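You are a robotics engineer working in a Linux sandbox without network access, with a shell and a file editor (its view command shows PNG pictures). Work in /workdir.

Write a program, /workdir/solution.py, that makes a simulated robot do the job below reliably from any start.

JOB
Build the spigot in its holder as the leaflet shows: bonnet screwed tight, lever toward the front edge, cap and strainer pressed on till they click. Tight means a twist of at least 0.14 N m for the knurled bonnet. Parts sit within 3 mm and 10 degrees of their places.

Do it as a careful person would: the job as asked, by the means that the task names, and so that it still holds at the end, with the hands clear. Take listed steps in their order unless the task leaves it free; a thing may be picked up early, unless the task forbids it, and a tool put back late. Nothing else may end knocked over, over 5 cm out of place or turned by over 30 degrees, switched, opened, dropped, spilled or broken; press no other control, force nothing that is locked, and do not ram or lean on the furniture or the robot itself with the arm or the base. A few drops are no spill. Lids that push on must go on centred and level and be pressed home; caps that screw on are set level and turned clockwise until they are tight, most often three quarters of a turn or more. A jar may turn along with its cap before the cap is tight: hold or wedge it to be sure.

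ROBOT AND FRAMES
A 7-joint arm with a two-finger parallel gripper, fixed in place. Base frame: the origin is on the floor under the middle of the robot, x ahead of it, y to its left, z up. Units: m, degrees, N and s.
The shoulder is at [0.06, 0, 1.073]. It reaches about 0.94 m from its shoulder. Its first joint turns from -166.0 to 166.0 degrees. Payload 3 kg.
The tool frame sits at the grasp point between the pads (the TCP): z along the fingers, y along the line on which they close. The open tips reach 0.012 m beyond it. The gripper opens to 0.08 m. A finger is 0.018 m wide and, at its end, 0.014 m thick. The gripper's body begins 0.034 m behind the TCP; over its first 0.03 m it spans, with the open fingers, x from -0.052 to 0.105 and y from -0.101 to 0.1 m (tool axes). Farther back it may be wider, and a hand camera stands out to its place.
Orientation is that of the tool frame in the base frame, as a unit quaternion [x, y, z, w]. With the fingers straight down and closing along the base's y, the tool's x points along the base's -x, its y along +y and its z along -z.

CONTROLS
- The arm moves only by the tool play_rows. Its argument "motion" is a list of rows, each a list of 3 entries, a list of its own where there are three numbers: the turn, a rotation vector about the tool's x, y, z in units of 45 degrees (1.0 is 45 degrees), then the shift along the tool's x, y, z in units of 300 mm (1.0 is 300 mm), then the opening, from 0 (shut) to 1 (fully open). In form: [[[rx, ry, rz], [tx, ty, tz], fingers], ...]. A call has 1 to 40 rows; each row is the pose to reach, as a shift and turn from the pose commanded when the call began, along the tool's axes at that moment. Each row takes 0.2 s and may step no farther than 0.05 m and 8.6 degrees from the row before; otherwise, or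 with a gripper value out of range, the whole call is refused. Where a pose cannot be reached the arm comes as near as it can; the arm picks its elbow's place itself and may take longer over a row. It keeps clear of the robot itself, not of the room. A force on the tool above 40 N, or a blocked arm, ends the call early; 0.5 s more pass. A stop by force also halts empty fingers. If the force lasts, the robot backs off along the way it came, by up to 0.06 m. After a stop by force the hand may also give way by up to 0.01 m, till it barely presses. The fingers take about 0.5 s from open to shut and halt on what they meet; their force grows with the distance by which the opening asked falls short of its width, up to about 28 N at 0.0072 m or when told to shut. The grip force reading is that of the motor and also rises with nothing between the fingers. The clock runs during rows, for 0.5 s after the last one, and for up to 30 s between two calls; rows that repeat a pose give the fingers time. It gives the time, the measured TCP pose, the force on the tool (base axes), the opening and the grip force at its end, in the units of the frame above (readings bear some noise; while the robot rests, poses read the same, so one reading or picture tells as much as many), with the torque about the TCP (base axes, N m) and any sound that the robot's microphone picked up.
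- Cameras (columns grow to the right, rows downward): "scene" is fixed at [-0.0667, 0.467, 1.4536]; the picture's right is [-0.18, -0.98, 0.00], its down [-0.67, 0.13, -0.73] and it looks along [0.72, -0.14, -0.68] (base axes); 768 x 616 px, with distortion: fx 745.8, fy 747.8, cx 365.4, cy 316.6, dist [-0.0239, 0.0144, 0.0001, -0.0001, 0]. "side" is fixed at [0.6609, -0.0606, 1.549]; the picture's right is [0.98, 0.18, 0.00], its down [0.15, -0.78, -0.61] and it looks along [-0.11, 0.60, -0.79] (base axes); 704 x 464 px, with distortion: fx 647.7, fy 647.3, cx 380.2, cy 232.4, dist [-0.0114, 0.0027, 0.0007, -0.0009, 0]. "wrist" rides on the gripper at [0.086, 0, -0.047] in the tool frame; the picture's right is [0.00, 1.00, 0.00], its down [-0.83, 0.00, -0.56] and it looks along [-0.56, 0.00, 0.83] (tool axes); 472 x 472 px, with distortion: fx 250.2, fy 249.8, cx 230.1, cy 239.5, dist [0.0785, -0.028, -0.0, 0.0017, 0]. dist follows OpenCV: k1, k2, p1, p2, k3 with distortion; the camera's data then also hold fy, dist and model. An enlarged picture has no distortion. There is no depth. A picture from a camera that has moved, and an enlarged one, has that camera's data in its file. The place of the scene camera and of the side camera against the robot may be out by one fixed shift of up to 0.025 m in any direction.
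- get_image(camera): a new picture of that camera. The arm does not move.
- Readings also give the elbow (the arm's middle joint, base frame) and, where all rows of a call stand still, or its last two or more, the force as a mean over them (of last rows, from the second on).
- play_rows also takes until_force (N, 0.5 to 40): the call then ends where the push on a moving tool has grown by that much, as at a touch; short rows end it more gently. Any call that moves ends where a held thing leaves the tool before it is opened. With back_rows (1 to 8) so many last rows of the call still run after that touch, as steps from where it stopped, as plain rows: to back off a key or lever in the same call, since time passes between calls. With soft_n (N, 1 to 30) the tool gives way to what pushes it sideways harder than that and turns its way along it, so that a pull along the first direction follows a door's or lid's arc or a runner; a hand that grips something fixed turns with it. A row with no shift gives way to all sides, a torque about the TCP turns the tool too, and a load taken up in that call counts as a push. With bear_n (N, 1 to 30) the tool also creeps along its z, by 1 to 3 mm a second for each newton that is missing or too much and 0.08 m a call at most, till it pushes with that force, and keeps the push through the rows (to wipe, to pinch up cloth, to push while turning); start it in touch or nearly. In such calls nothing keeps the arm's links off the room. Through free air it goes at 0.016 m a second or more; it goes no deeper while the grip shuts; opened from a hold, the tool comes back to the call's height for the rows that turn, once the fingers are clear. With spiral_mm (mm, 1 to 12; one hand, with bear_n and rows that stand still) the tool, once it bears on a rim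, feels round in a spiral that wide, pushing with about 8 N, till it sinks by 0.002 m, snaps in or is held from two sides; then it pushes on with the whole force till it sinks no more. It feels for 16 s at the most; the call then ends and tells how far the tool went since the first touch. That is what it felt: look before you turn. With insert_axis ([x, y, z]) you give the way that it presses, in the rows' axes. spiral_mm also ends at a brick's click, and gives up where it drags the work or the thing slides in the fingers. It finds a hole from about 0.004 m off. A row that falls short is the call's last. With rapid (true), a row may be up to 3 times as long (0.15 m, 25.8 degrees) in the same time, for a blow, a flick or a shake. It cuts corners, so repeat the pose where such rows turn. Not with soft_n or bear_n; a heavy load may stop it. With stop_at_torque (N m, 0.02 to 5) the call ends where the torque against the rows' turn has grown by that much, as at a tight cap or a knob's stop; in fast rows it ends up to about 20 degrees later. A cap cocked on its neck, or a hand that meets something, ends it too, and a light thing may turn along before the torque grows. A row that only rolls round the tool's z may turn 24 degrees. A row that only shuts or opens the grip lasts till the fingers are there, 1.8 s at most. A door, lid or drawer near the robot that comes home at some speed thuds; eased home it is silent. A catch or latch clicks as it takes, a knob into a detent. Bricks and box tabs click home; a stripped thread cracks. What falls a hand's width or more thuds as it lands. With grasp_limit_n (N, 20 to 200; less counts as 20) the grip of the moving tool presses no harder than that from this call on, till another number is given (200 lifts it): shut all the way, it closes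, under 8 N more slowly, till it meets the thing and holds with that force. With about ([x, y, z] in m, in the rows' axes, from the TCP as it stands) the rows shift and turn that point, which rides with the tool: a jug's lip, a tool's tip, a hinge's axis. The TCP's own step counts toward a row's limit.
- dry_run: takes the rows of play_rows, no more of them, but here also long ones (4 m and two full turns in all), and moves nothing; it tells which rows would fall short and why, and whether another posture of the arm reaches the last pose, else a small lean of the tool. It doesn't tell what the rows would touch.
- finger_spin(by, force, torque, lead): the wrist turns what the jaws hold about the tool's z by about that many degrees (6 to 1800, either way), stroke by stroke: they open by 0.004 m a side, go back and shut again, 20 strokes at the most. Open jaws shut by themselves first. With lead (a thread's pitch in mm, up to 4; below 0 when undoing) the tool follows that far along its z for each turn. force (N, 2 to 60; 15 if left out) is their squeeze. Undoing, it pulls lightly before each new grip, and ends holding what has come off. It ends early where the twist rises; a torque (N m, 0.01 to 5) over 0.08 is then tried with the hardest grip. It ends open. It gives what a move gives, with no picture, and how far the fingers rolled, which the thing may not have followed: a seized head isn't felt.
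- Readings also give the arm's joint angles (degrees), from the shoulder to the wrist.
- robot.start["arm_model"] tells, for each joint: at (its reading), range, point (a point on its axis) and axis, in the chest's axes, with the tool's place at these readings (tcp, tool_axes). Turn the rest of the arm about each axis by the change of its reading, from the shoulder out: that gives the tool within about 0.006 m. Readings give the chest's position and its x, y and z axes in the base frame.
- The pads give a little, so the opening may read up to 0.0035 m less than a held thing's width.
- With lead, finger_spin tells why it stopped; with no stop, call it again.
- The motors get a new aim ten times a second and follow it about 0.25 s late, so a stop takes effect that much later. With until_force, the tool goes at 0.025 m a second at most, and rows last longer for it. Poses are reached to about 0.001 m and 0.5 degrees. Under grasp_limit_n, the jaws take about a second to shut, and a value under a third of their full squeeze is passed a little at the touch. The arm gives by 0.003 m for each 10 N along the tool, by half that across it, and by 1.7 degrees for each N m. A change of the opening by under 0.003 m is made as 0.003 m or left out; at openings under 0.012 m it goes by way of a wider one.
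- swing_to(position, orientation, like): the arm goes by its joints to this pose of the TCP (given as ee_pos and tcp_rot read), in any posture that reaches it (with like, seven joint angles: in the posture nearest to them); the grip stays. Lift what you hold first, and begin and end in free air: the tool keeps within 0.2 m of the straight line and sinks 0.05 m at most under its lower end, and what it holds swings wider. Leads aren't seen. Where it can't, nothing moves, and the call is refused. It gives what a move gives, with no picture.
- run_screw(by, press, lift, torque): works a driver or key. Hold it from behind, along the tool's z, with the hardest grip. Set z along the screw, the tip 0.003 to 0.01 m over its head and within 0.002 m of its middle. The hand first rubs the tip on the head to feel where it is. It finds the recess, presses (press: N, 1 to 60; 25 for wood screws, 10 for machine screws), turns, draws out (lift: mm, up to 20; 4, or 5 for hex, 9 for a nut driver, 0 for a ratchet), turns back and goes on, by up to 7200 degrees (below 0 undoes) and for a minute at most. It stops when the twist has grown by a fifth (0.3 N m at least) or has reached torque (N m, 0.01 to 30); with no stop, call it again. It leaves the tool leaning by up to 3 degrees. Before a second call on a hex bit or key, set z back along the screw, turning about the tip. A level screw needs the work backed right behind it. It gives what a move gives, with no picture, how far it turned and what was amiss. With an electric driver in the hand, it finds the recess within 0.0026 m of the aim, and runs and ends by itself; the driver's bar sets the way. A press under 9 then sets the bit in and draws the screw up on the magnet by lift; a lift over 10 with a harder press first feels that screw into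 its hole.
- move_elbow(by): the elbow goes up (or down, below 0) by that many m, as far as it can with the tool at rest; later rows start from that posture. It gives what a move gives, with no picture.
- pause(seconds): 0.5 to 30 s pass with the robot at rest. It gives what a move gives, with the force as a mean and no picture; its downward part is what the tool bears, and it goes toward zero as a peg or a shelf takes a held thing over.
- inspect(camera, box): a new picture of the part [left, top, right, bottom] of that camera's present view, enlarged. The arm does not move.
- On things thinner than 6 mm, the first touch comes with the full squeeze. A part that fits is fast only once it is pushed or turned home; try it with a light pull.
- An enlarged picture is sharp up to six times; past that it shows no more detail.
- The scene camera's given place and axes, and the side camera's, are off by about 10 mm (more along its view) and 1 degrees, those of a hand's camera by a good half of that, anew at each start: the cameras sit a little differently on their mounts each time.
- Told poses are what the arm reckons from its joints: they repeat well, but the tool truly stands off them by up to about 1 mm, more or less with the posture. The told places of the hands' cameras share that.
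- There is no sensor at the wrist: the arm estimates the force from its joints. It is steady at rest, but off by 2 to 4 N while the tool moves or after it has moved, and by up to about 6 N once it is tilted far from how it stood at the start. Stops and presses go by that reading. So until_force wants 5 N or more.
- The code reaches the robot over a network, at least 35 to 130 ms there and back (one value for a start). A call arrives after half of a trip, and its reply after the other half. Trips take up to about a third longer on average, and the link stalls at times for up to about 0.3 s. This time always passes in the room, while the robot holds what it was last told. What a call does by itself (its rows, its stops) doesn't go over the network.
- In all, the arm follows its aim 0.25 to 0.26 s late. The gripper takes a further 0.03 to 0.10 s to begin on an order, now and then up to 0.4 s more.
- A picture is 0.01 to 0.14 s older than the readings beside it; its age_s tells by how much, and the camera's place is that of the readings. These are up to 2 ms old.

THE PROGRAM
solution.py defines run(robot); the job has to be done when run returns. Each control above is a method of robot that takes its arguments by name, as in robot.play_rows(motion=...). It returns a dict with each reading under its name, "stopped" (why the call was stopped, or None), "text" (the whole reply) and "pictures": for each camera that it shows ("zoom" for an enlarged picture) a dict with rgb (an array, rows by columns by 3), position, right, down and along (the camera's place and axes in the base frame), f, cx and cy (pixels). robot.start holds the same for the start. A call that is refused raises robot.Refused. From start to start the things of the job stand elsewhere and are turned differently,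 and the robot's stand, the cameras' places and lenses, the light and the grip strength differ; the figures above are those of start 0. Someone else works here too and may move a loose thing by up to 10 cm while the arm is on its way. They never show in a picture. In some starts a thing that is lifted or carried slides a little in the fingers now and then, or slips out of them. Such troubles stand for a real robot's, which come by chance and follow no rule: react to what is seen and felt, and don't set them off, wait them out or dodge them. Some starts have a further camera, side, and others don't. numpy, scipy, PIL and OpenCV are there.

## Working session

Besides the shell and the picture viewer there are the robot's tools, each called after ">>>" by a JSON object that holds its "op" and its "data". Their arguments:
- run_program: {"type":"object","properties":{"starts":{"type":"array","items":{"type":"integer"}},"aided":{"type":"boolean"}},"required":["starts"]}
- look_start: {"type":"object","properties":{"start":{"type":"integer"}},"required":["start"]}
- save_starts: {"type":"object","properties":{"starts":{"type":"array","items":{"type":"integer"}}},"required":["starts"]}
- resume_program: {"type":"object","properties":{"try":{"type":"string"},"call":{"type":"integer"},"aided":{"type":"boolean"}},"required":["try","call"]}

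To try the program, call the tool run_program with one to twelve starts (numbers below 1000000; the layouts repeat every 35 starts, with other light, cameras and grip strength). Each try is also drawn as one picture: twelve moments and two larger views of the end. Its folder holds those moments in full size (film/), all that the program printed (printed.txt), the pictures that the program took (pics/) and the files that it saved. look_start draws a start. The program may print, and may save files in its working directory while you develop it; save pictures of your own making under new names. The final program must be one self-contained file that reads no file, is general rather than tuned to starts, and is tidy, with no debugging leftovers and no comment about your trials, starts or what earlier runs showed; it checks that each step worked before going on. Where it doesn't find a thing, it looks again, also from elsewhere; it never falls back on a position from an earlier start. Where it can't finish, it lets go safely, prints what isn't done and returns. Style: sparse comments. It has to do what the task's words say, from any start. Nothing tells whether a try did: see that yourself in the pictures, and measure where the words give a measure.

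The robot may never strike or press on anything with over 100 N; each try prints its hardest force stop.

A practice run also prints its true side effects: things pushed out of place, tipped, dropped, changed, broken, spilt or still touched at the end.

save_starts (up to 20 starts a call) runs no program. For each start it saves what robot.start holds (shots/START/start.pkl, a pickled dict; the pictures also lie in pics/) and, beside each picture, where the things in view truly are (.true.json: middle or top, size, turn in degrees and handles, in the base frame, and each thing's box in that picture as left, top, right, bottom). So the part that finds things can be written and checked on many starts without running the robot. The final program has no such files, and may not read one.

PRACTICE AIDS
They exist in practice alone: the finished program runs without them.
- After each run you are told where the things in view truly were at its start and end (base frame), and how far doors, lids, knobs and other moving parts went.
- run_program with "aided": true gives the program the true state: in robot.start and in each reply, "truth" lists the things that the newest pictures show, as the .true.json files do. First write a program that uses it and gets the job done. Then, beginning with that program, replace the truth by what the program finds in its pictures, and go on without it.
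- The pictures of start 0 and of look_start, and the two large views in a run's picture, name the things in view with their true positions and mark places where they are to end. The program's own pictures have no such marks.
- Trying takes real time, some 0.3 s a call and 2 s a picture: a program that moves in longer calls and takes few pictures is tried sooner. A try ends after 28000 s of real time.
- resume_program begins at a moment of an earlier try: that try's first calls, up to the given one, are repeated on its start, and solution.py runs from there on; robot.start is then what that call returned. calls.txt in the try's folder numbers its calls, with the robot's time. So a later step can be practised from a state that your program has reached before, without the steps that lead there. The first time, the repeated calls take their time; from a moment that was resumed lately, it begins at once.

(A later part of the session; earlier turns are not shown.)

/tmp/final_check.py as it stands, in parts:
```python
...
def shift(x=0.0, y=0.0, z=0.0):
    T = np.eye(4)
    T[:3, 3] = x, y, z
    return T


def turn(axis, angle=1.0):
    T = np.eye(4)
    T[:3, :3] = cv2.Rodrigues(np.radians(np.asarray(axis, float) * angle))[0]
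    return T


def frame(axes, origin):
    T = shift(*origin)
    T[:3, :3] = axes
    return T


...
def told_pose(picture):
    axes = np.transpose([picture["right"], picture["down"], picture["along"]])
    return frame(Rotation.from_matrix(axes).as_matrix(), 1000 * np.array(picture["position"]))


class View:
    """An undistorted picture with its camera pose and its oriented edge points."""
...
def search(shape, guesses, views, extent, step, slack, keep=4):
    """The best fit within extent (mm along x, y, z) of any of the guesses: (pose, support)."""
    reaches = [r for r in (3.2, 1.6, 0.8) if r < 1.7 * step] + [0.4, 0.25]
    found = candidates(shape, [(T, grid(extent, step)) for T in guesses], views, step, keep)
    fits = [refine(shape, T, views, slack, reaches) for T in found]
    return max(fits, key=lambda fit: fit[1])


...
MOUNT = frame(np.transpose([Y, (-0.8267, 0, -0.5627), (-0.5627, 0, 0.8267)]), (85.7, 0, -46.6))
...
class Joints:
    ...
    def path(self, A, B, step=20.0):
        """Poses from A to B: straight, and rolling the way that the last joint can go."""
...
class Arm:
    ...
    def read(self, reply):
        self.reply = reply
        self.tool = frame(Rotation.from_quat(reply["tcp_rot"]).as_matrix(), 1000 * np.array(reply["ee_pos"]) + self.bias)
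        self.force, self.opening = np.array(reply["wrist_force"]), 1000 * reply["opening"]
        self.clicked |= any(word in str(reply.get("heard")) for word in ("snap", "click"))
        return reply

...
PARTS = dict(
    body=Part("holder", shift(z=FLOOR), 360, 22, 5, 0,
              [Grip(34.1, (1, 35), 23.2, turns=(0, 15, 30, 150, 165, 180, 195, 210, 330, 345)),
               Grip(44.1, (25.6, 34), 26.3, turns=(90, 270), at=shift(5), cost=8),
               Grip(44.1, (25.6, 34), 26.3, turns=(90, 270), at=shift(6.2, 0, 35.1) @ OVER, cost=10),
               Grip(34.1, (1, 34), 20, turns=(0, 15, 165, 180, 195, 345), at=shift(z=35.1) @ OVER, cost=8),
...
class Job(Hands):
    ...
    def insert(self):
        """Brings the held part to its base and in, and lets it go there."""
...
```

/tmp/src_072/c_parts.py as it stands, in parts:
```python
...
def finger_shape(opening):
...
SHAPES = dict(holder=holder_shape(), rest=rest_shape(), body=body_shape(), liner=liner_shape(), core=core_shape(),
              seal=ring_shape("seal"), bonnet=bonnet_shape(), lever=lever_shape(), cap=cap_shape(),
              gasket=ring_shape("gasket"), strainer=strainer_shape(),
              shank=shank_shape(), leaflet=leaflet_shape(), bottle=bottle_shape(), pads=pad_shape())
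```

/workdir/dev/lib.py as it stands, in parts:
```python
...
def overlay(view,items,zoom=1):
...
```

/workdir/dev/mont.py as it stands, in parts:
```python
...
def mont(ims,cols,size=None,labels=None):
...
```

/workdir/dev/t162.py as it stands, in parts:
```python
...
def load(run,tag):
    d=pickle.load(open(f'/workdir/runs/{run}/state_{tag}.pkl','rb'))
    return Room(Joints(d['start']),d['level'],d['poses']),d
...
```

View /workdir/v/m1.png

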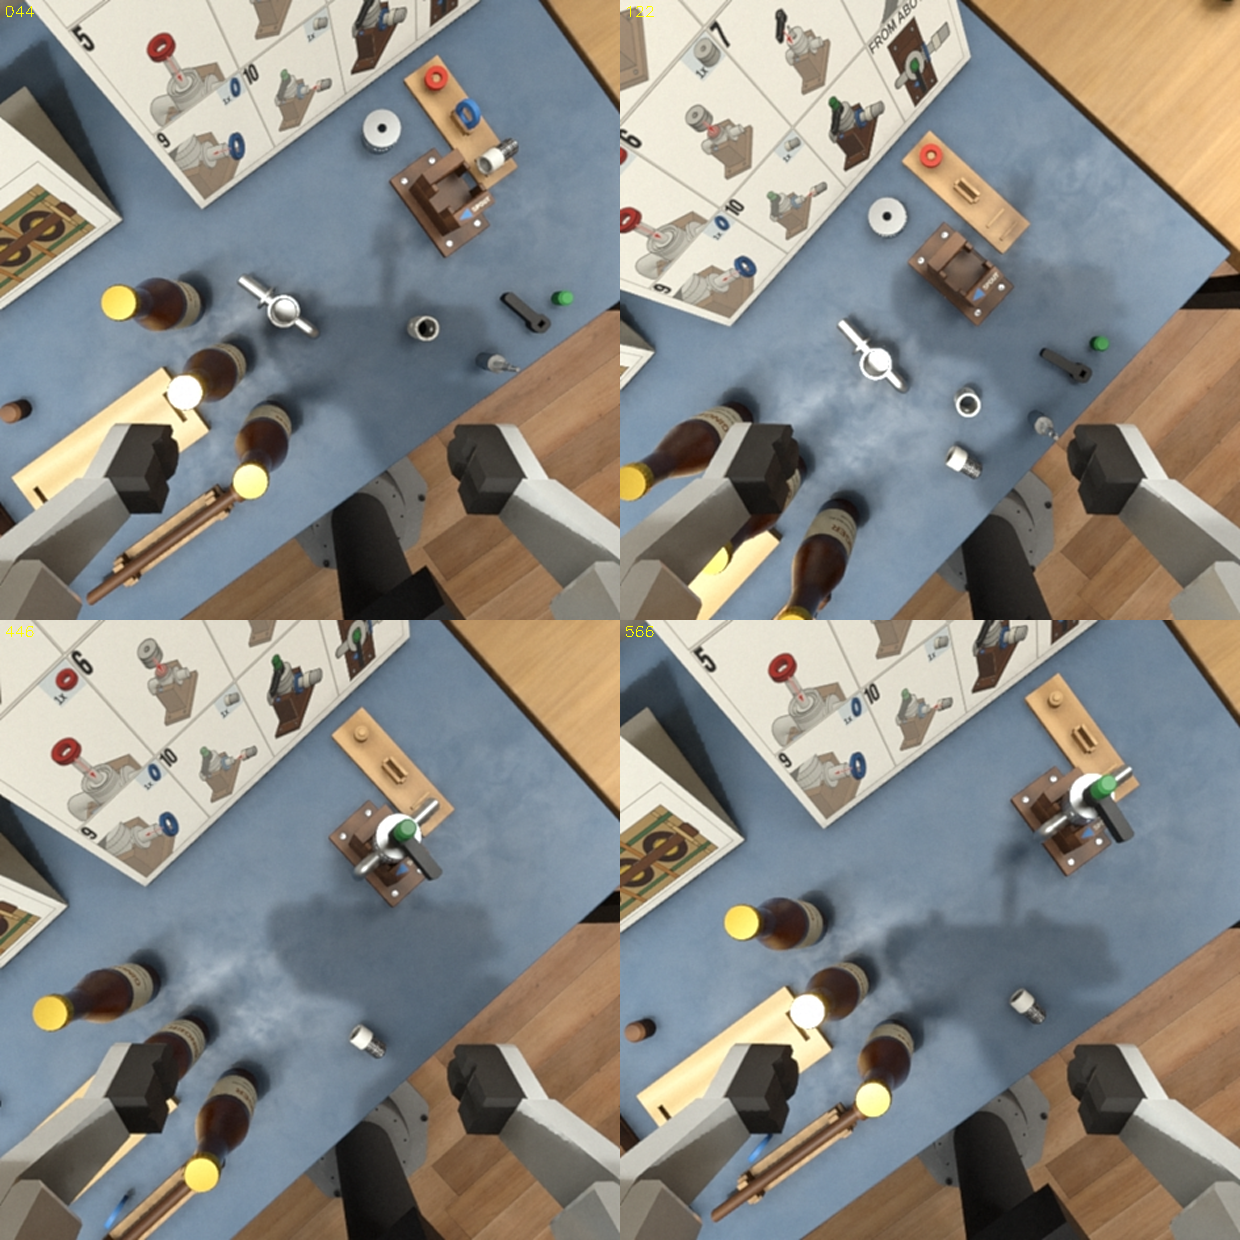

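```bash
cd /workdir && python3 - <<'E'
import json,numpy as np
def spot(k,z):
    d=json.load(open(f'/workdir/runs/073_start241/pics/{k}_zoom.json'))
    p=np.array(d['position']); 
    ax=np.array([d['right'],d['down'],d['along']]) if 'right' in d else None
    r=np.array([(236-d['cx'])/d['f'],(236-d['cy'])/d['f'],1])@ax
    return (p+r*(z-p[2])/r[2]).round(3)
for k,z in ('072',.756),('094',.751),('098',.758),('123',.758),('442',.756),('162',.751): print(k,spot(k,z))
E
cat src/e_arm.py; cat dev/build.sh; cat dev/run_dev.py
```

```text
072 [0.309 0.602 0.756]
094 [0.272 0.456 0.751]
098 [0.214 0.608 0.758]
123 [0.286 0.612 0.758]
442 [0.308 0.596 0.756]
162 [0.272 0.46  0.751]


# ---------------------------------------------------------------- the arm

DOWN = turn(Y, 180)
MOUNT = frame(np.transpose([Y, (-0.8267, 0, -0.5627), (-0.5627, 0, 0.8267)]), (85.7, 0, -46.6))


def lean_of(T):
    """The turn about a level axis that takes a tool from upright to T."""
    return unit(np.cross(-Z, T[:3, 2])) * between(-Z, T[:3, 2])


class Joints:
    """The arm's geometry: which posture reaches a pose, and where its links are then."""

    def __init__(self, start):
        model = start["arm_model"]
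        chest = frame(np.transpose(start["chest axes"]), 1000 * np.array(start["chest position"]))
        self.zero, self.range = np.array(model["at"]), np.array(model["range"])
        self.points = apply(chest, 1000 * np.array(model["point"]))
        self.axes = unit(np.array(model["axis"]) @ chest[:3, :3].T)
        self.tool = chest @ frame(np.transpose(model["tool_axes"]), 1000 * np.array(model["tcp"]))
        self.shoulder = self.points[0]

    def bearing(self, T):
        return heading(T[:3, 3] - 200 * T[:3, 2] - self.shoulder)

    def roll(self, T):
        """About what the last joint reads at a pose."""
        yaw = heading(-(turn(-lean_of(T)) @ T)[:3, 0])
        middle = self.range[6].mean()
        return wrap(self.bearing(T) - yaw - middle) + middle

    def forward(self, angles):
        R, t = np.tile(np.eye(3), (len(angles), 1, 1)), np.zeros((len(angles), 3))
        points, axes = [], []
        for k in range(7):
            points.append(R @ self.points[k] + t)
            axes.append(R @ self.axes[k])
            step = Rotation.from_rotvec(axes[k] * (angles[:, [k]] - self.zero[k]), degrees=True).as_matrix()
            R, t = step @ R, np.einsum("nij,nj->ni", step, t - points[k]) + points[k]
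        return R @ self.tool[:3, :3], R @ self.tool[:3, 3] + t, np.stack(points, 1), np.stack(axes, 1)

    def solve(self, poses):
        """For each pose: the room (degrees) left to the joints' limits, below 0 if out of reach, their places and their angles."""
        poses = np.array(poses)
        angles = np.array([(self.bearing(T), 45, 0, 85, 0, 55, self.roll(T)) for T in poses])
        limits = self.range.copy()
        limits[3, 0] = 32  # the elbow is straight here
        mobility = np.array([1, 1, 0.15, 1, 0.6, 1, 1])
        for k in range(24):
            R, p, points, axes = self.forward(angles)
            twist = Rotation.from_matrix(poses[:, :3, :3] @ R.transpose(0, 2, 1)).as_rotvec()
            error = np.c_[(poses[:, :3, 3] - p) / 300, twist]
            J = np.concatenate([np.cross(axes, p[:, None] - points) / 300, axes], 2) * mobility[:, None]
            damped = J.transpose(0, 2, 1) @ J + (0.02 if k < 6 else 0.001) * np.eye(6)
            step = np.degrees(J @ np.linalg.solve(damped, error[..., None]))[..., 0] * mobility
            step /= np.maximum(1, abs(step).max(1, keepdims=True) / 20)
            angles = np.clip(angles + step, *limits.T)
        room = np.minimum(angles - limits[:, 0], limits[:, 1] - angles).min(1)
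        # A wrist that passes through its straight pose may come out turned over.
        bend = np.degrees(np.arcsin(np.sin(np.radians(angles[:, 5])) * np.cos(np.radians(angles[:, 4]))))
        return np.where(abs(error).max(1) < 0.002, np.minimum(room, np.maximum(bend + 5, 0)), -1), points, angles

    def path(self, A, B, step=20.0):
        """Poses from A to B: straight, and rolling the way that the last joint can go."""
        yaw = wrap(self.bearing(B) - self.bearing(A)) - self.roll(B) + self.roll(A)
        first, last = lean_of(A), lean_of(B)
        way = B[:3, 3] - A[:3, 3]
        n = int(max(norm(way) / step, (abs(yaw) + norm(last - first)) / 8)) + 1
        upright = turn(-first) @ A
        return [frame((turn(first + k * (last - first)) @ turn(Z, k * yaw) @ upright)[:3, :3], A[:3, 3] + k * way)
                for k in np.arange(1, n + 1) / n]


class Arm:
    """Moves the tool and takes pictures. Poses are in the frame that the wrist camera's told place gives."""

    def __init__(self, robot):
        self.robot, self.joints = robot, Joints(robot.start)
        self.bias, self.eye_error, self.clicked = np.zeros(3), np.eye(4), False
        self.read(robot.start)
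        self.aim, self.asked = self.tool, 80.0
        # The tool's readings wander by a millimetre; a larger offset of the camera's told place is real.
        offset = (inv(self.tool @ MOUNT) @ told_pose(robot.start["pictures"]["wrist"]))[:3, 3]
        self.told_mount = MOUNT @ shift(*offset * (abs(offset) > 1.8))

    def read(self, reply):
        self.reply = reply
        self.tool = frame(Rotation.from_quat(reply["tcp_rot"]).as_matrix(), 1000 * np.array(reply["ee_pos"]) + self.bias)
        self.force, self.opening = np.array(reply["wrist_force"]), 1000 * reply["opening"]
        self.clicked |= any(word in str(reply.get("heard")) for word in ("snap", "click"))
        return reply

    def rows(self, poses):
        steps = [inv(self.aim) @ T for T in poses]
        return [[(rotvec(D) / 45).tolist(), (D[:3, 3] / 300).tolist(), float(self.asked / 80)] for D in steps]

    def play(self, poses, loaded=False, **options):
        """One call. Returns why it stopped, or None. loaded: something may keep the tool from its aim."""
        try:
            reply = self.read(self.robot.play_rows(motion=self.rows(poses), **options))
        except self.robot.Refused as refusal:
            note("   refused", refusal, self.reply["joint angles"])
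            return str(refusal)
        off = np.r_[poses[-1][:3, 3] - self.tool[:3, 3], rotvec(poses[-1] @ inv(self.tool))]
        slack = np.repeat([40, 10] if loaded else [0.6, 0.3], 3) * (not reply["stopped"])
        self.aim = nudge(self.tool, np.clip(off, -slack, slack), self.tool[:3, 3])
        if reply["stopped"]: note("   stopped:", reply["stopped"], self.force)
        return reply["stopped"]

    def follow(self, poses, **options):
        for k in range(0, len(poses), 20):
            stopped = self.play(poses[k:k + 20] + poses[-1:] * (k + 20 >= len(poses)), **options)
            if stopped:
                return stopped

    def move(self, goal, step=20.0, **options):
        return self.follow(self.joints.path(self.aim, goal, step), **options)

    def travel(self, poses):
        """Follows a long way in stages. The arm picks its own posture, which lets the elbow sink unless it is raised again."""
        for k in range(0, len(poses), 10):
            sag = self.joints.solve([self.tool])[1][0, 3, 2] - 1000 * self.reply["elbow"][2]
            if sag > 50:
                self.read(self.robot.move_elbow(by=sag / 1000))
                note("   elbow raised", sag, self.reply["joint angles"])
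            if stopped := self.follow(poses[k:k + 10]):
                return stopped

    def assume(self, angles):
        """Goes by the joints to a posture. False if the arm finds no way there."""
        R, p = self.joints.forward(np.array([angles]))[:2]
        try:
            self.read(self.robot.swing_to(position=(p[0] / 1000).tolist(), orientation=Rotation.from_matrix(R[0]).as_quat().tolist(),
                                          like=list(map(float, angles))))
        except self.robot.Refused:
            note("   swing refused", np.array(angles), self.reply["joint angles"])
            return False
        note("   swung", np.array(angles), self.reply["joint angles"])
        self.aim = self.tool
        return True

    def swing(self, goal):
        """Goes to a pose high up, in the arm's usual posture.

        If need be it turns round stretched upright, and first backs away from the mast on its stand."""
        wanted = self.joints.solve([goal])[2][0]
        for back in () if self.assume(wanted) else (0, 50):
            arc = np.linspace(0, back * np.sign(self.joints.bearing(self.tool)), 1 + back // 4)
            self.follow([nudge(self.aim, np.r_[0, 0, 0, a * Z], self.joints.shoulder) for a in arc])
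            now = self.reply["joint angles"]
            upright = [(angles[0], -25, angles[2], 45, angles[4], 20, angles[6]) for angles in (now, wanted)]
            if all(self.assume(angles) for a, b in pairwise([now, *upright, wanted]) for angles in np.linspace(a, b, 4)[1:]):
                break
        self.travel(self.joints.path(self.aim, goal, 40))

    def settle(self, goal):
        """Goes to a pose close by as exactly as the arm can."""
        for _ in range(3):
            stopped = self.move(goal, 8)
            if stopped or abs(self.aim - goal)[:3, 3].max() < 0.1 and abs(rotvec(goal @ inv(self.aim))).max() < 0.1:
                return stopped

    def ease(self):
        """Takes back the push that the tool exerts."""
        if norm(self.aim[:3, 3] - self.tool[:3, 3]) > 0.8:
            self.move(self.tool)

    def push(self, end, way, force, beyond, until_click, off):
        """Pushes along way in small steps, till the force is reached or the tool is so far beyond the pose end.

        It begins off its line by the vector off, and takes what it bears on back to that line."""
        # The arm yields less along the line from its shoulder, so a straight push is aimed a little aside.
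        line = unit(self.tool[:3, 3] - self.joints.shoulder)
        give = way - 0.7 * line * (line @ way)
        aside, idle, lag = give / (give @ way) - way, self.force, 0.0
        for _ in range(40):
            gone = (self.tool - end)[:3, 3] @ way
            if gone > beyond or lag > 30 or (idle - self.force) @ way > force or until_click and self.clicked:
                break
            if self.play([shift(*(gone + lag + 2.5) * way + lag * aside + np.clip(1.5 - lag / 3, -0.3, 1) * off) @ end] * 2, loaded=True):
                break
            lag = (self.aim - self.tool)[:3, 3] @ way
            note("   push %.1f lag %.1f" % (gone, lag), self.force - idle, (self.tool - end)[:3, 3], self.clicked)

    def grip(self, opening):
        self.asked = np.clip(opening, 0, 80)
        for _ in range(3):
            if not self.play([self.aim] * 2) or abs(self.opening - self.asked) < 3:
                break

    def spin(self, angle, torque, pitch):
        """Turns what stands between the fingers. True if the torque was reached."""
        reply = self.read(self.robot.finger_spin(by=angle, force=20, torque=torque, lead=pitch))
        self.aim, self.asked = self.tool, min(self.opening, 80)
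        note("   spin", reply["stopped"], reply.get("fingers rolled"), reply.get("strokes"), self.tool, reply["text"][-160:].replace("\n", "; "))
        return "torque" in reply["text"]

    def camera(self, tool):
        return tool @ MOUNT @ self.eye_error

    def picture(self, camera, box):
        picture = self.robot.inspect(camera=camera, box=[int(round(v)) for v in box])["pictures"]["zoom"]
        if camera != "wrist":
            return View(picture, told_pose(picture))
        tool = told_pose(picture) @ inv(self.told_mount)
        change = tool[:3, 3] - self.tool[:3, 3]
        self.bias, self.tool, self.aim = self.bias + change, tool, shift(*change) @ self.aim
        view = View(picture, self.camera(tool))
        view.tool = tool
        return view

    def look(self, point, size, camera="wrist"):
        """An enlarged picture of about size mm round a point."""
        lens = self.robot.start["pictures"][camera]
        p = apply(inv(self.camera(self.tool) if camera == "wrist" else told_pose(lens)), point)
        ray, depth = p[:2] / max(p[2], 1), max(p[2], 1)
        square = min(ray @ ray, 1.5)
        at = (lens["cx"], lens["cy"]) + lens["f"] * ray * (1 + lens["dist"][0] * square + lens["dist"][1] * square ** 2)
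        limit = np.array(lens["rgb"].shape[1::-1]) - 1
        half = limit / 2 * np.clip(lens["f"] * size / depth / limit.min(), 0.17, 1)
        at = np.clip(at, half, limit - half)
        return self.picture(camera, np.r_[at - half, at + half])
#!/bin/sh
cd /workdir
cat src/*.py dev/hook.py "$@" > solution.py && python3 -c "import ast;ast.parse(open('solution.py').read())" && wc -l solution.py


_run = run
def run(robot):
    try:
        _run(robot)
    finally:
        job = _JOB[0]
        note('END', 'cpu %.0f real %.0f' % (_time.process_time(), _time.time() - _T0), job.doubts)
        _save(he=job.arm.eye_error, poses=job.poses, start=robot.start)
```

```bash
cd /workdir && cp solution.py /tmp/final_073.py && dev/build.sh dev/run_dev.py && cat dev/hook.py | head -70
```

```text
2327 solution.py


# ---- development hooks
import pickle as _pk, time as _time, os as _os, traceback as _tb
_LOG, _OV, _CALLS, _JOB = [], [], [0], []
_T0 = _time.time()
_NOTES = open('notes.txt', 'w')
def _fmt(a):
    if isinstance(a, np.ndarray) and a.shape == (4, 4):
        r = rotvec(a)
        if np.linalg.norm(r) < 12: return "[%.2f %.2f %.2f | %.1f %.1f %.1f]" % (*a[:3, 3], *r)
        return "[%.1f %.1f %.1f | z %.3f %.3f %.3f yaw %.1f]" % (*a[:3, 3], *a[:3, 2], heading(a[:3, 0]))
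    if isinstance(a, np.ndarray): return str(a.round(1).tolist())
    if isinstance(a, float): return "%.2f" % a
    return str(a)
def note(*a):
    a = list(a)
    if len(a) > 1 and isinstance(a[-2], View):
        items, view = a.pop(), a.pop(); pts = []
        if a[0].strip() == 'sight': return
        for shape, T in items:
            p, t = visible(shape, T, view)
            if len(p): pts.append((view.project(apply(T, p)), np.isfinite(gaps(view, T, p, t, max(0.2 * view.scale(apply(T, shape.middle)), 1.2))[1])))
        _LOG[view.index]['marks'] = pts; a.append('#%d' % view.index)
    print("c%d" % _CALLS[0], *[_fmt(x) for x in a], file=_NOTES, flush=True)
    if str(a[0]) == 'DONE' and _JOB: _state(_JOB[0], a[1])
def truths(arm, *names):
    return [(t['name'].split()[1], t['centre'], t['yaw'], t['tilt']) for t in arm.reply.get('truth') or [] if t['name'].split()[1] in names]
def _state(job, tag):
    _pk.dump(dict(call=_CALLS[0], poses=job.poses, built=job.built, fallen=job.fallen, he=job.arm.eye_error, level=job.room.level, asked=job.arm.asked, bias=job.arm.bias, bench=job.bench, start=job.arm.robot.start), open(f'state_{tag}.pkl', 'wb'))
_picture = Arm.picture
def _logged(self, camera, box):
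    v = _picture(self, camera, box); v.index = len(_LOG)
    _LOG.append(dict(png=cv2.imencode('.png', v.rgb)[1], f=v.f, centre=v.centre, pose=v.pose, tool=getattr(v, 'tool', None), opening=self.opening,
                     truth=self.reply.get('truth'), joints=self.reply['joint angles'], t=self.reply['time_s'], call=_CALLS[0],
                     poses=dict(_JOB[0].poses) if _JOB else None, held=(_JOB[0].holding, _JOB[0].held) if _JOB else None))
    return v
Arm.picture = _logged
_init = Bench.__init__
def _remember(self, robot):
    _JOB.append(self); _init(self, Counted(robot))
Bench.__init__ = _remember
def _save(**more):
    _pk.dump(dict(views=_LOG, **more), open('log.pkl', 'wb'))
class Counted:
    def __init__(self, robot): self._robot, self.start, self.Refused = robot, robot.start, robot.Refused
    def __getattr__(self, name):
        f = getattr(self._robot, name)
        def call(**kw):
            r = f(**kw); _CALLS[0] += 1
            if r.get('heard'): note('   heard', r['heard'], 'in', name)
            return r
        return call
class Resumed:
    def __init__(self, robot, old):
        self._robot = robot
        self.start = {**old, **robot.start, 'pictures': old['pictures'], 'arm_model': old['arm_model']}
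    def __getattr__(self, name): return getattr(self._robot, name)
def restored(robot, path):
    d = _pk.load(open(path, 'rb')); job = Job(Resumed(robot, d['start'])); _CALLS[0] = d['call']
    job.poses.update(d['poses']); job.built, job.fallen, job.arm.eye_error, job.room.level, job.arm.asked = d['built'], d['fallen'], d['he'], d['level'], d['asked']
    job.done = list(job.built); job.leaflet_score, job.bench = 0.9, d.get('bench', np.array([-0.2, -0.1, 5]))
    job.arm.bias = d['bias']; job.arm.read(robot.start); job.arm.aim = job.arm.tool
    return job
```

>>> {"op": "run_program", "data": {"starts": [249]}}

```text
start 249: the program ran to its end; ended at 796 s after 485 calls; force stops 0; side effects: none; picture: runs/074_start249/film.png
truly, at the start (base frame, m): spigot body middle [0.597, 0.11, 0.758], turned 135.0 degrees; valve liner middle [0.656, 0.196, 0.755], turned -154.0 degrees; valve core middle [0.698, 0.318, 0.773], turned -46.0 degrees; stem seal middle [0.94, 0.046, 0.755], turned -54.0 degrees; spigot lever middle [0.75, -0.047, 0.746], turned 36.0 degrees; shank gasket middle [0.896, 0.013, 0.762], turned -144.0 degrees; knurled bonnet middle [0.701, 0.233, 0.75], turned -36.0 degrees; stem cap middle [0.746, -0.137, 0.748], turned -35.0 degrees; mesh strainer middle [0.853, -0.024, 0.757], turned 113.0 degrees; gift bottle middle [0.486, 0.242, 0.812], turned -70.0 degrees
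truly, at the end (base frame, m): spigot body middle [0.77, 0.087, 0.792], turned -45.0 degrees; valve liner middle [0.77, 0.086, 0.793], turned 134.0 degrees; valve core middle [0.77, 0.086, 0.811], turned -49.0 degrees; stem seal middle [0.77, 0.086, 0.811], turned -161.0 degrees; spigot lever middle [0.754, 0.072, 0.828], turned -49.0 degrees; shank gasket middle [0.791, 0.065, 0.792], turned 45.0 degrees; knurled bonnet middle [0.77, 0.087, 0.812], turned -54.0 degrees; stem cap middle [0.77, 0.086, 0.843], turned -25.0 degrees; mesh strainer middle [0.817, 0.039, 0.792], turned 45.0 degrees; gift bottle middle [0.486, 0.242, 0.812], turned -70.0 degrees; gift bottle middle [0.547, 0.302, 0.812], turned -45.0 degrees; gift bottle middle [0.607, 0.362, 0.812], turned -20.0 degrees; carrying handle middle [0.34, 0.333, 0.761], turned 45.0 degrees
The spigot is built.
```

```bash
cd /workdir && sed -n '/DONE gasket/,$p' runs/074_start249/notes.txt | cut -c1-200 | head -60; echo; grep -h "strainer inserted" runs/06[0-9]*/notes.txt runs/07*/notes.txt | cut -c1-140 | sort -k6 -n | tail -70
```

```text
c451 DONE gasket
c451 strainer plan lean 12 roll 56 G [-3.2 0.0 13.6 | z 0.985 -0.000 -0.174 yaw -0.0] 23.00
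c454    stayed 0.58 [-0.1, 0.2, -0.6] moved 0.59 [-0.0, 0.2, -0.7]
c454 strainer lies [665.4 130.1 751.6 | z -0.772 0.634 -0.046 yaw -43.2] 0.58 change [-0.10 0.22 -0.66 | -0.1 0.7 -0.0] #185
c454 strainer plan lean 13 roll 56 G [-3.2 0.0 13.6 | z 0.985 -0.000 -0.174 yaw -0.0] 23.00
c457    stayed 0.64 [-0.5, -0.0, -0.0] moved 0.64 [-0.5, -0.0, -0.0]
c457 strainer lies [665.4 130.1 752.1 | z -0.771 0.635 -0.057 yaw -42.4] 0.64 change [-0.48 -0.01 0.00 | 0.1 0.6 -0.0] #186
c461 in hand [-13.1 0.1 6.7 | z 0.984 -0.013 -0.178 yaw -0.0] 0.72 change [-0.4, 0.4, 0.6] [-0.0, 0.9, -0.6] open 21.70 38.60 #187
c461 strainer deliver lean 10 roll -133 drop 0.0
c466 in hand [-13.1 0.1 6.6 | z 0.984 -0.010 -0.179 yaw 0.1] 0.65 change [-0.0, -0.0, -0.0] [0.0, 0.0, 0.2] open 21.70 39.00 #188
c467    again holder [0.02 0.09 -0.38 | -0.0 0.0 0.0] 0.38 #189
c468    again body [0.26 0.19 -0.00 | -0.0 -0.0 -0.6] 0.52 #190
c470 in hand [-13.0 0.1 6.6 | z 0.984 -0.010 -0.178 yaw 0.1] 0.65 change [0.1, 0.0, -0.0] [-0.0, -0.0, -0.0] open 21.70 39.00 #191
c471    shank [-0.0, -0.0, 0.0] 0.00 #192
c473    heard snap in play_rows
c474 in hand [-13.0 0.1 6.6 | z 0.984 -0.009 -0.176 yaw 0.1] 0.67 change [-0.0, -0.0, -0.0] [0.0, -0.2, 0.1] open 21.70 38.50 #193
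c474 strainer inserted [-0.54 -0.06 -0.17 | 0.0 0.1 0.2] [1.1, -2.2, -2.2] True
c477    again holder [-0.01 -0.26 0.00 | 0.0 0.0 0.0] 0.63 #194
c478    again body [-0.18 -0.08 -0.00 | -0.0 0.0 0.9] 0.61 #195
c479 strainer on base [-0.33 -0.60 -0.15 | 0.7 0.9 0.2] 0.60 #196
c479    truth []
c479 DONE strainer
c480    again holder [-0.01 0.03 0.02 | 0.0 0.0 0.0] 0.64 #197
c481    again body [0.14 -0.08 0.00 | 0.0 -0.0 -1.3] 0.61 #198
c481 body off [-1.87 0.46 -0.01 | -0.4 -0.1 -0.8]
c481 strainer plan lean 10 roll -133 G [-8.2 0.0 14.4 | z 0.985 -0.000 -0.174 yaw -0.0] 23.00
c483    stayed 0.64 [-0.4, 0.4, 0.2] moved 0.64 [-0.3, 0.4, 0.1]
c483 strainer lies [803.1 52.1 791.3 | z 0.701 -0.713 0.002 yaw -91.3] 0.64 change [-0.40 0.43 0.20 | -0.6 0.0 0.0] #199
c485 END cpu 203 real 788 []

c534 strainer inserted [0.67 -0.14 -6.63 | 0.1 0.0 -0.1] [4.0, 0.7, -2.0] True
c502 strainer inserted [0.54 0.76 -4.19 | 0.0 0.4 -0.2] [-0.2, 1.2, -3.5] True
c396 strainer inserted [0.01 -0.13 -2.64 | 0.0 0.3 -0.0] [1.0, -0.1, -0.7] True
c394 strainer inserted [-0.01 0.09 -2.11 | 0.0 0.2 0.2] [0.4, 0.5, -0.6] True
c388 strainer inserted [0.30 0.20 -1.81 | 0.0 0.2 -0.1] [3.2, 0.1, 1.1] True
c668 strainer inserted [-0.24 0.21 -1.74 | -0.2 0.1 0.2] [2.2, -2.4, 0.3] True
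c484 strainer inserted [-0.50 -0.19 -1.61 | 0.1 0.0 0.1] [2.3, -1.0, -0.6] True
c425 strainer inserted [0.04 -0.32 -1.56 | 0.4 0.1 -0.2] [4.7, -1.2, 1.2] True
c415 strainer inserted [-0.65 -0.22 -1.38 | -0.2 0.1 0.1] [-3.0, -0.6, 1.7] True
c391 strainer inserted [0.01 0.22 -1.26 | -0.1 0.0 -0.0] [1.4, -1.0, -2.0] True
c465 strainer inserted [-0.58 -0.26 -1.21 | 0.1 -0.0 -0.1] [5.2, -3.0, -1.0] True
c386 strainer inserted [-0.73 -0.05 -1.16 | 0.0 0.3 -0.2] [0.8, -0.8, 0.6] True
c404 strainer inserted [0.15 -0.02 -1.14 | -0.2 0.2 0.1] [-0.7, 0.3, 0.3] True
c399 strainer inserted [0.13 -0.01 -0.93 | 0.0 -0.0 -0.0] [4.1, 1.5, -1.8] True
c459 strainer inserted [0.02 -0.30 -0.83 | 0.2 0.2 0.1] [2.3, 1.1, 0.1] True
c462 strainer inserted [-0.66 0.68 -0.60 | -0.2 -0.0 -0.0] [4.1, 1.1, -1.9] True
c406 strainer inserted [0.43 -0.01 -0.58 | 0.0 0.1 -0.1] [1.7, -3.1, -0.2] True
c385 strainer inserted [-0.04 -0.08 -0.47 | -0.3 -0.2 0.2] [3.9, -2.4, -2.6] True
c383 strainer inserted [-0.18 0.24 -0.44 | -0.1 0.1 0.0] [1.3, -1.7, 2.1] True
c444 strainer inserted [-0.30 -0.45 -0.42 | -0.2 0.1 -0.1] [3.3, -1.2, 1.3] True
c408 strainer inserted [0.30 0.04 -0.41 | -0.2 0.2 -0.0] [0.2, -2.7, 0.9] True
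c418 strainer inserted [0.39 0.15 -0.40 | 0.3 -0.1 -0.0] [-0.3, 1.0, -0.3] True
c399 strainer inserted [-0.19 -0.38 -0.37 | 0.2 -1.8 -0.1] [2.8, 0.5, -0.3] True
c466 strainer inserted [-0.27 0.03 -0.36 | -0.1 0.0 -0.0] [2.6, -1.0, 2.1] True
c397 strainer inserted [0.13 -0.07 -0.35 | 0.0 0.2 -0.1] [0.1, -0.8, 0.9] True
c398 strainer inserted [-0.65 0.07 -0.31 | -0.1 0.0 -0.1] [1.4, 0.2, 2.2] True
c428 strainer inserted [-0.07 0.29 -0.28 | 0.3 0.1 0.1] [0.6, 0.7, 0.1] True
c474 strainer inserted [-0.54 -0.06 -0.17 | 0.0 0.1 0.2] [1.1, -2.2, -2.2] True
c393 strainer inserted [0.77 -0.24 -0.13 | 0.1 0.3 -0.2] [0.8, 0.0, -1.1] True
c544 strainer inserted [-0.17 -0.02 -0.03 | -0.0 0.1 -0.1] [4.8, -2.0, -0.7] True
c385 strainer inserted [-0.46 0.02 0.01 | -0.1 0.1 -0.0] [3.2, -1.4, -0.4] True
c405 strainer inserted [-0.14 -0.26 0.03 | -0.1 -0.0 -0.1] [0.9, 0.7, 0.6] True
c434 strainer inserted [-0.28 0.06 0.04 | -0.1 -0.2 -0.0] [1.6, -0.1, 1.3] True
c506 strainer inserted [0.02 0.17 0.05 | -0.3 -0.3 0.2] [3.0, 0.9, -1.0] True
c450 strainer inserted [0.31 -0.21 0.11 | -0.0 -0.3 -0.2] [2.2, 0.3, -1.0] True
c413 strainer inserted [0.22 -0.22 0.19 | -0.3 -0.0 -0.1] [3.1, 1.4, -0.3] True
c410 strainer inserted [0.03 -0.25 0.20 | 0.1 0.1 0.1] [3.9, 0.2, -0.2] True
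c421 strainer inserted [0.56 0.12 0.31 | -0.3 -0.1 0.3] [2.9, -2.4, -1.6] True
c494 strainer inserted [0.00 0.48 0.35 | -0.0 0.3 -0.1] [3.4, -2.4, -0.3] True
c452 strainer inserted [-0.53 -0.40 0.37 | 0.2 0.1 -0.1] [2.0, -1.6, -0.9] True
c557 strainer inserted [-0.15 -0.04 0.38 | -0.1 0.2 -0.1] [3.6, -2.7, -2.2] True
c382 strainer inserted [0.07 -0.23 0.46 | -0.0 0.0 0.1] [2.1, 0.1, -0.1] True
c412 strainer inserted [0.24 -0.20 0.49 | -0.0 0.0 0.1] [3.8, -1.7, 0.0] True
c501 strainer inserted [-0.47 -0.03 0.50 | -0.1 -1.3 0.2] [4.6, 0.4, -1.1] True
c495 strainer inserted [0.11 0.16 0.63 | 0.0 -1.0 0.2] [4.7, -1.5, -2.9] True
c423 strainer inserted [0.29 0.09 0.69 | 0.1 -0.9 -0.0] [3.1, 0.7, -2.4] True
c398 strainer inserted [0.09 -0.20 0.73 | 0.1 0.0 0.3] [3.4, 1.7, -0.1] True
c474 strainer inserted [-0.13 -0.18 0.73 | 0.2 -0.5 -0.2] [1.2, 2.7, 0.4] True
c486 strainer inserted [-0.00 -0.16 0.74 | -0.2 0.3 -0.1] [3.3, -0.8, 2.3] True
c428 strainer inserted [-0.40 0.04 1.01 | -0.1 -0.2 0.1] [4.9, 1.3, -2.6] True
c436 strainer inserted [-0.02 0.18 1.07 | 0.1 -0.2 0.0] [4.5, 0.0, -2.3] True
c423 strainer inserted [-0.06 0.33 1.12 | 0.2 0.2 0.1] [3.1, -0.7, -0.6] True
c467 strainer inserted [-0.90 0.55 1.12 | 0.3 0.3 0.0] [3.3, 3.7, 2.7] True
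c428 strainer inserted [0.11 0.48 1.20 | -0.0 0.1 -0.0] [0.9, 0.8, 0.3] False
c390 strainer inserted [-0.13 0.36 1.28 | 0.1 0.0 0.1] [6.0, 0.8, -1.4] True
c405 strainer inserted [0.04 0.51 1.34 | -0.3 -0.2 -0.0] [0.3, 0.6, 0.8] False
c465 strainer inserted [-0.50 0.17 1.40 | -0.0 -0.3 0.0] [2.3, 0.1, -0.6] False
c409 strainer inserted [-0.09 0.52 1.64 | -0.0 -0.1 -0.0] [0.0, 1.2, 0.1] False
c563 strainer inserted [-0.34 -0.13 1.68 | 0.1 0.3 0.1] [2.6, -1.1, 0.4] True
c408 strainer inserted [0.30 0.09 1.72 | -0.1 -0.5 0.1] [-1.3, -1.4, 1.2] False
c409 strainer inserted [-0.17 -0.07 1.78 | -0.1 -0.2 0.1] [0.1, -3.6, -1.7] False
c446 strainer inserted [0.36 0.22 2.15 | -0.3 -0.1 -0.2] [2.2, -1.4, 0.9] False
c489 strainer inserted [-1.13 -0.72 9.88 | -0.0 -0.5 0.1] [1.7, 0.3, -2.8] False
c480 strainer inserted [0.35 0.22 12.02 | 0.2 -1.6 0.2] [1.5, -0.6, 0.0] False
c411 strainer inserted [-1.24 -0.47 15.31 | 1.1 -2.1 -0.2] [0.0, -0.6, 0.0] False
```

```bash
cd /workdir && cat dev/lib.py | head -40; cat runs/073_start249/pics/485_zoom.json; cat src/d_vision.py
```

```text
import glob,os,pickle,sys,time
for _f in sorted(glob.glob('/workdir/src/*.py')): exec(compile(open(_f).read(),_f,'exec'))
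from mont import mont
def told(c): return frame(np.array([c['right'],c['down'],c['along']]).T,np.array(c['position'])*1000)
def overlay(view,items,zoom=1):
    im=cv2.resize(view.rgb[:,:,::-1],None,fx=zoom,fy=zoom,interpolation=cv2.INTER_CUBIC).copy()
    for shape,T in items:
        p,t=visible(shape,T,view)
        if not len(p): continue
        px=max(0.2*view.scale(apply(T,shape.middle)),1.2)
        g=gaps(view,T,p,t,px)[1]
        for a,gg in zip(view.project(apply(T,p)),g):
            cv2.circle(im,tuple(int(round(((x+.5)*zoom-.5)*8)) for x in a),9,(0,255,0) if np.isfinite(gg) else (255,0,255),-1,cv2.LINE_AA,3)
    return im
def logged(run, i):
    d=pickle.load(open(f'/workdir/runs/{run}/log.pkl','rb'))['views'][i]
    v=View(dict(rgb=cv2.imdecode(d['png'],1),f=d['f'],cx=d['centre'][0],cy=d['centre'][1]),d['pose']); v.tool=d['tool']; v.opening=d['opening']; v.truth=d['truth']
    return v
def edge_image(view,zoom=2):
    im=cv2.resize(view.rgb[:,:,::-1],None,fx=zoom,fy=zoom,interpolation=cv2.INTER_CUBIC).copy()
    for a in view.edge_at: cv2.circle(im,tuple(int(round(((x+.5)*zoom-.5)*8)) for x in a),5,(0,0,255),-1,cv2.LINE_AA,3)
    return im
{"position": [0.8838, -0.0329, 0.8281], "right": [-0.7179, -0.6962, -0.0029], "down": [-0.5102, 0.5232, 0.6827], "along": [-0.4738, 0.4916, -0.7307], "f": 541.9, "cx": 250.2, "cy": -15.7, "age_s": 0.081}
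# ---------------------------------------------------------------- pictures

def told_pose(picture):
    axes = np.transpose([picture["right"], picture["down"], picture["along"]])
    return frame(Rotation.from_matrix(axes).as_matrix(), 1000 * np.array(picture["position"]))


class View:
    """An undistorted picture with its camera pose and its oriented edge points."""

    def __init__(self, picture, pose):
        self.rgb = np.ascontiguousarray(picture["rgb"])
        self.f, self.centre = picture["f"], np.array([picture["cx"], picture["cy"]])
        self.size = np.array(self.rgb.shape[1::-1])
        self.pose = pose
        self.screens = []
        self.maps = None
        self._find_edges()

    @property
    def eye(self):
        return self.pose[:3, 3]

    def _find_edges(self):
        image = cv2.GaussianBlur(np.sqrt(self.rgb.astype(np.float32) + 12), (0, 0), 1.1)
        gx, gy = (cv2.Scharr(image, -1, a, 1 - a) / 32 for a in (1, 0))
        xx, yy, xy = (gx * gx).sum(2), (gy * gy).sum(2), (gx * gy).sum(2)
        strength = np.sqrt((xx + yy + np.hypot(xx - yy, 2 * xy)) / 2)
        v, u = np.nonzero(strength[3:-3, 3:-3] > max(0.11, 2.8 * np.median(strength)))
        u, v = u + 3, v + 3
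        angle = np.arctan2(2 * xy[v, u], xx[v, u] - yy[v, u]) / 2
        at, normal = np.c_[u, v].astype(float), np.c_[np.cos(angle), np.sin(angle)]
        mid = strength[v, u]
        lo, hi, far_lo, far_hi = (sample(strength, at + k * normal) for k in (-1, 1, -3, 3))
        peak = (mid > lo) & (mid >= hi) & (np.minimum(far_lo, far_hi) < 0.6 * mid)
        offset = (lo - hi)[peak] / (2 * (lo + hi - 2 * mid)[peak])
        self.edge_normal, self.edge_strength = normal[peak], mid[peak]
        self.edge_at = at[peak] + offset[:, None] * self.edge_normal
        self.tree = cKDTree(self.edge_at)

    def drop_edges(self, which):
        self.edge_at, self.edge_normal, self.edge_strength = (a[~which] for a in (self.edge_at, self.edge_normal, self.edge_strength))
        self.tree = cKDTree(self.edge_at)

    def project(self, points):
        p = (points - self.eye) @ self.pose[:3, :3]
        return self.centre + self.f * p[..., :2] / np.maximum(p[..., 2:], 1)

    def normals(self, points, tangents):
        """Picture places of edge points, and the edges' normals there."""
        at = self.project(points)
        d = unit(self.project(points + 0.1 * tangents) - at)
        return at, np.stack([d[..., 1], -d[..., 0]], -1)

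    def inside(self, at, border=4):
        return ((at > border) & (at < self.size - 1 - border)).all(-1)

    def scale(self, point):
        """Pixels to a millimetre at a point."""
        return self.f / max((point - self.eye) @ self.pose[:3, 2], 1)

    def on_level(self, at, z):
        ray = np.concatenate([(at - self.centre) / self.f, np.ones(at.shape[:-1] + (1,))], -1) @ self.pose[:3, :3].T
        return self.eye + ray * (z - self.eye[2]) / np.minimum(ray[..., 2:], -1e-3)

    def edge_distance(self, at, normal):
        """Pixels to the nearest edge of like direction, to the nearest pixel."""
        if self.maps is None:
            angle = np.degrees(np.arctan2(self.edge_normal[:, 1], self.edge_normal[:, 0]))
            u, v = np.rint(self.edge_at).astype(int).T
            self.maps = np.zeros((12, *self.rgb.shape[:2]), np.float32)
            for k in range(12):
                mask, like = np.ones(self.rgb.shape[:2], np.uint8), abs(wrap(angle - 15 * k, 180)) < 16
                mask[v[like], u[like]] = 0
                self.maps[k] = cv2.distanceTransform(mask, cv2.DIST_L2, 3)
        k = np.rint(np.degrees(np.arctan2(normal[..., 1], normal[..., 0])) / 15).astype(int) % 12
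        p = np.clip(np.rint(at).astype(int), 0, self.size - 1)
        return self.maps[k, p[..., 1], p[..., 0]]

    def nearest(self, at, normal, reach):
        """For each model point the signed pixel gap to the nearest like edge, nan where there is none."""
        gap = np.full(len(at), np.nan)
        if len(self.edge_at) and len(at):
            d, i = self.tree.query(at, k=int(np.clip(5 * reach, 8, 40)), distance_upper_bound=reach + 0.7)
            i = np.minimum(i, len(self.edge_at) - 1)
            n = self.edge_normal[i]
            like = np.einsum("ijk,ik->ij", n, normal)
            d = np.where(abs(like) > 0.94, d, np.inf)
            best, rows = d.argmin(1), np.arange(len(at))
            found = np.isfinite(d[rows, best])
            across = np.sum((self.edge_at[i[rows, best]] - at) * n[rows, best], 1)
            gap[found] = across[found] / like[rows, best][found]
        return gap


def sample(image, at):
    u, v = np.clip(at, 0, np.array(image.shape[1::-1]) - 1.001).T
    i, j = v.astype(int), u.astype(int)
    a, b = v - i, u - j
    return (image[i, j] * (1 - b) + image[i, j + 1] * b) * (1 - a) + (image[i + 1, j] * (1 - b) + image[i + 1, j + 1] * b) * a


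def visible(shape, T, view):
    """The edge points and tangents of a shape, in its own frame, that a view would show."""
    points, tangents = shape.edges(apply(inv(T), view.eye))
    placed = apply(T, points)
    keep = view.inside(view.project(placed))
    keep &= abs(np.sum(unit(placed - view.eye) * (tangents @ T[:3, :3].T), 1)) < 0.97
    keep[keep] = ~hidden(placed[keep], view.eye, [(shape, T, -0.08)] + view.screens)
    return points[keep], tangents[keep]


def gaps(view, T, points, tangents, reach):
    at, normal = view.normals(apply(T, points), tangents @ T[:3, :3].T)
    return normal, view.nearest(at, normal, reach)


def pull(view, T, points, tangents, about, reach):
    """The normal equations by which a view's edges shift a pose and turn it about a point."""
    pixels = max(reach * view.scale(about), 1.2)
    normal, gap = gaps(view, T, points, tangents, pixels)
    ok = np.isfinite(gap)
    placed, n = apply(T, points[ok]), normal[ok]
    p = (placed - view.eye) @ view.pose[:3, :3]
    g = np.c_[n, -np.sum(n * p[:, :2], 1) / p[:, 2]] * (view.f / p[:, 2:]) @ view.pose[:3, :3].T
    J = np.c_[g, np.radians(np.cross(placed - about, g))]
    w = 0.5 / (1 + (2.5 * gap[ok] / pixels) ** 2) ** 2 / max(1, pixels / 2) ** 2
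    return (J.T * w) @ J, (J.T * w) @ gap[ok]


def refine(shape, T, views, slack, reaches=(1.5, 0.8, 0.4, 0.25), prior=None, axes=np.eye(3)):
    """Fits a pose to the edges. slack: how far it may be from prior along axes (mm) and about them (degrees).

    Returns the pose and the share of its edges that the views show."""
    prior = T if prior is None else prior
    free = np.kron(np.eye(2), axes) * np.array(slack, float)
    scaled = np.linalg.pinv(free)
    for reach in reaches:
        seen = [(view, *visible(shape, T, view)) for view in views]
        for _ in range(3):
            about = apply(T, shape.middle)
            A, b = np.eye(6), -scaled @ np.r_[about - apply(prior, shape.middle), rotvec(T @ inv(prior))]
            for view, points, tangents in seen:
                stiffness, force = pull(view, T, points, tangents, about, reach)
                A, b = A + free.T @ stiffness @ free, b + free.T @ force
            T = nudge(T, free @ np.linalg.solve(A, b), about)
    return T, support(shape, T, views, seen)


def support(shape, T, views, seen=None, reach=0.2):
    hits, count = 0.0, 8
    for view, points, tangents in seen or [(view, *visible(shape, T, view)) for view in views]:
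        pixels = max(reach * view.scale(apply(T, shape.middle)), 1.2)
        gap = gaps(view, T, points, tangents, pixels)[1]
        hits += np.nansum(np.clip(1.3 - abs(gap) / pixels, 0, 1))
        count += len(points)
    return hits / count


def swivel(shape, T, views, period):
    """The best fit among those turns of T about its own z that leave it as level as it is: (pose, support)."""
    reach = 1.3 if period == 360 else 0.4
    turns = [T @ turn(Z, a) for a in range(0, period or 1, 3)]
    turns = [P for P in turns if period < 360 or max(abs(P - T)[2, :2]) < 0.15]
    turns.sort(key=lambda P: -support(shape, P, views, reach=reach))
    fits = [refine(shape, P, views, (0.5, 0.5, 0.2, 0.3, 0.3, 3), (reach, 0.5, 0.25), axes=T[:3, :3]) for P in [T] + turns[:4]]
    return max(fits, key=lambda fit: fit[1])


def sweep(shape, T, views, offsets, blur):
    """Coarse scores of the pose T shifted by each of offsets; blur is the gap (mm) that still counts."""
    score, count = np.zeros(len(offsets)), np.full(len(offsets), 6.0)
    for view in views:
        points, tangents = visible(shape, T, view)
        stride = max(1, len(points) // 90)
        placed = apply(T, points[::stride])
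        normal = view.normals(placed, tangents[::stride] @ T[:3, :3].T)[1]
        at = view.project(placed + offsets[:, None])
        inside = view.inside(at)
        pixels = max(blur * view.scale(apply(T, shape.middle)), 1.5)
        score += (np.clip(1 - view.edge_distance(at, normal) / pixels, 0, 1) * inside).sum(1)
        count += len(placed)
    return score / count


def candidates(shape, guesses, views, step, keep):
    """The likeliest poses among the guesses, each a pose and the offsets to try it at, which lie step apart."""
    found = []
    for T, offsets in guesses:
        score = sweep(shape, T, views, offsets, 1.3 * step)
        for _ in range(max(2, keep // len(guesses))):
            k = score.argmax()
            found.append((score[k], shift(*offsets[k]) @ T))
            score[norm(offsets - offsets[k], axis=1) < 1.8 * step] = -1
    return [T for _, T in sorted(found, key=lambda item: -item[0])[:keep]]


def search(shape, guesses, views, extent, step, slack, keep=4):
    """The best fit within extent (mm along x, y, z) of any of the guesses: (pose, support)."""
    reaches = [r for r in (3.2, 1.6, 0.8) if r < 1.7 * step] + [0.4, 0.25]
    found = candidates(shape, [(T, grid(extent, step)) for T in guesses], views, step, keep)
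    fits = [refine(shape, T, views, slack, reaches) for T in found]
    return max(fits, key=lambda fit: fit[1])
```

```bash
cd /workdir && cat > dev/t249.py <<'E'
import sys,json
sys.path.insert(0,'/workdir/dev')
exec(open('/workdir/dev/lib.py').read())
d=pickle.load(open('/workdir/runs/074_start249/state_gasket.pkl','rb'))
he=d['he']; P=d['poses']; H=P['holder']
start=d['start']
tool0=frame(Rotation.from_quat(start['tcp_rot']).as_matrix(),1000*np.array(start['ee_pos']))
off=(inv(tool0@MOUNT)@told_pose(start['pictures']['wrist']))[:3,3]; tm=MOUNT@shift(*off*(abs(off)>1.8))
def V(k):
    j=json.load(open(f'/workdir/runs/073_start249/pics/{k}_zoom.json')); j['rgb']=cv2.imread(f'/workdir/runs/073_start249/pics/{k}_zoom.png')[:,:,::-1]
    tool=told_pose(j)@inv(tm); v=View(j,tool@MOUNT@he); v.tool=tool; return v
def f(a): return "[%.1f %.1f %.1f | z %.3f %.3f %.3f]"%(*a[:3,3],*a[:3,2])
seat=P['body']@PARTS['strainer'].seat
L=pickle.load(open('/workdir/runs/074_start249/log.pkl','rb'))['views']
held=L[193]['held'][1]
print('074 tool',f(inv(H)@L[191]['tool']),f(inv(H)@L[193]['tool']),f(held))
ims=[]
for k in (472,477,481,485):
    v=V(k); v.screens=[(finger_shape(21.7),v.tool,.3)]
    T,s=search(SHAPES['strainer'],[v.tool@turn(Y,a)@held for a in(-6,0,6)],[v],(10,10,10),2,(3,3,3,4,4,4))
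    print(k,'tool',f(inv(H)@v.tool),'held',f(inv(v.tool)@T),round(s,2),'in holder',f(inv(H)@T))
    ims.append(overlay(v,[(SHAPES['strainer'],T)]))
print('seat',f(inv(H)@seat))
for k in (479,482,485,490):
    v=V(k)
    ims.append(overlay(v,[(SHAPES['body'],P['body']),(SHAPES['gasket'],P['gasket']),(SHAPES['holder'],H)]))
cv2.imwrite('/workdir/v/m1.png',mont(ims,4,(380,380),[str(k) for k in (472,477,481,485,479,482,485,490)]))
E
OMP_NUM_THREADS=1 python3 dev/t249.py; grep -n "strainer" src/c_parts.py
```

```text
074 tool [79.8 -0.5 55.7 | z -0.176 0.001 -0.984] [59.0 0.3 56.0 | z -0.177 0.001 -0.984] [-13.0 0.1 6.6 | z 0.984 -0.010 -0.178]
472 tool [-119.5 -44.0 39.9 | z 0.210 0.021 -0.977] held [-12.8 -0.0 5.5 | z 0.986 -0.001 -0.168] 0.66 in holder [-105.9 -42.7 37.2 | z -0.995 -0.094 -0.044]
477 tool [90.7 -22.6 55.5 | z -0.165 0.000 -0.986] held [-11.1 0.1 4.8 | z 0.988 -0.002 -0.156] 0.59 in holder [79.0 -22.6 52.6 | z 1.000 -0.001 -0.009]
481 tool [85.9 -0.9 54.8 | z -0.165 -0.000 -0.986] held [-12.7 -0.0 5.4 | z 0.986 0.001 -0.168] 0.64 in holder [72.4 -0.9 51.6 | z 1.000 -0.003 0.003]
485 tool [70.7 -1.2 55.6 | z -0.154 0.005 -0.988] held [-12.7 -0.0 5.4 | z 0.985 0.003 -0.170] 0.64 in holder [57.3 -1.0 52.2 | z 1.000 -0.015 0.016]
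seat [44.9 0.7 51.7 | z 1.000 0.003 0.001]
137:def strainer_shape():
207:              gasket=ring_shape("gasket"), strainer=strainer_shape(),
```

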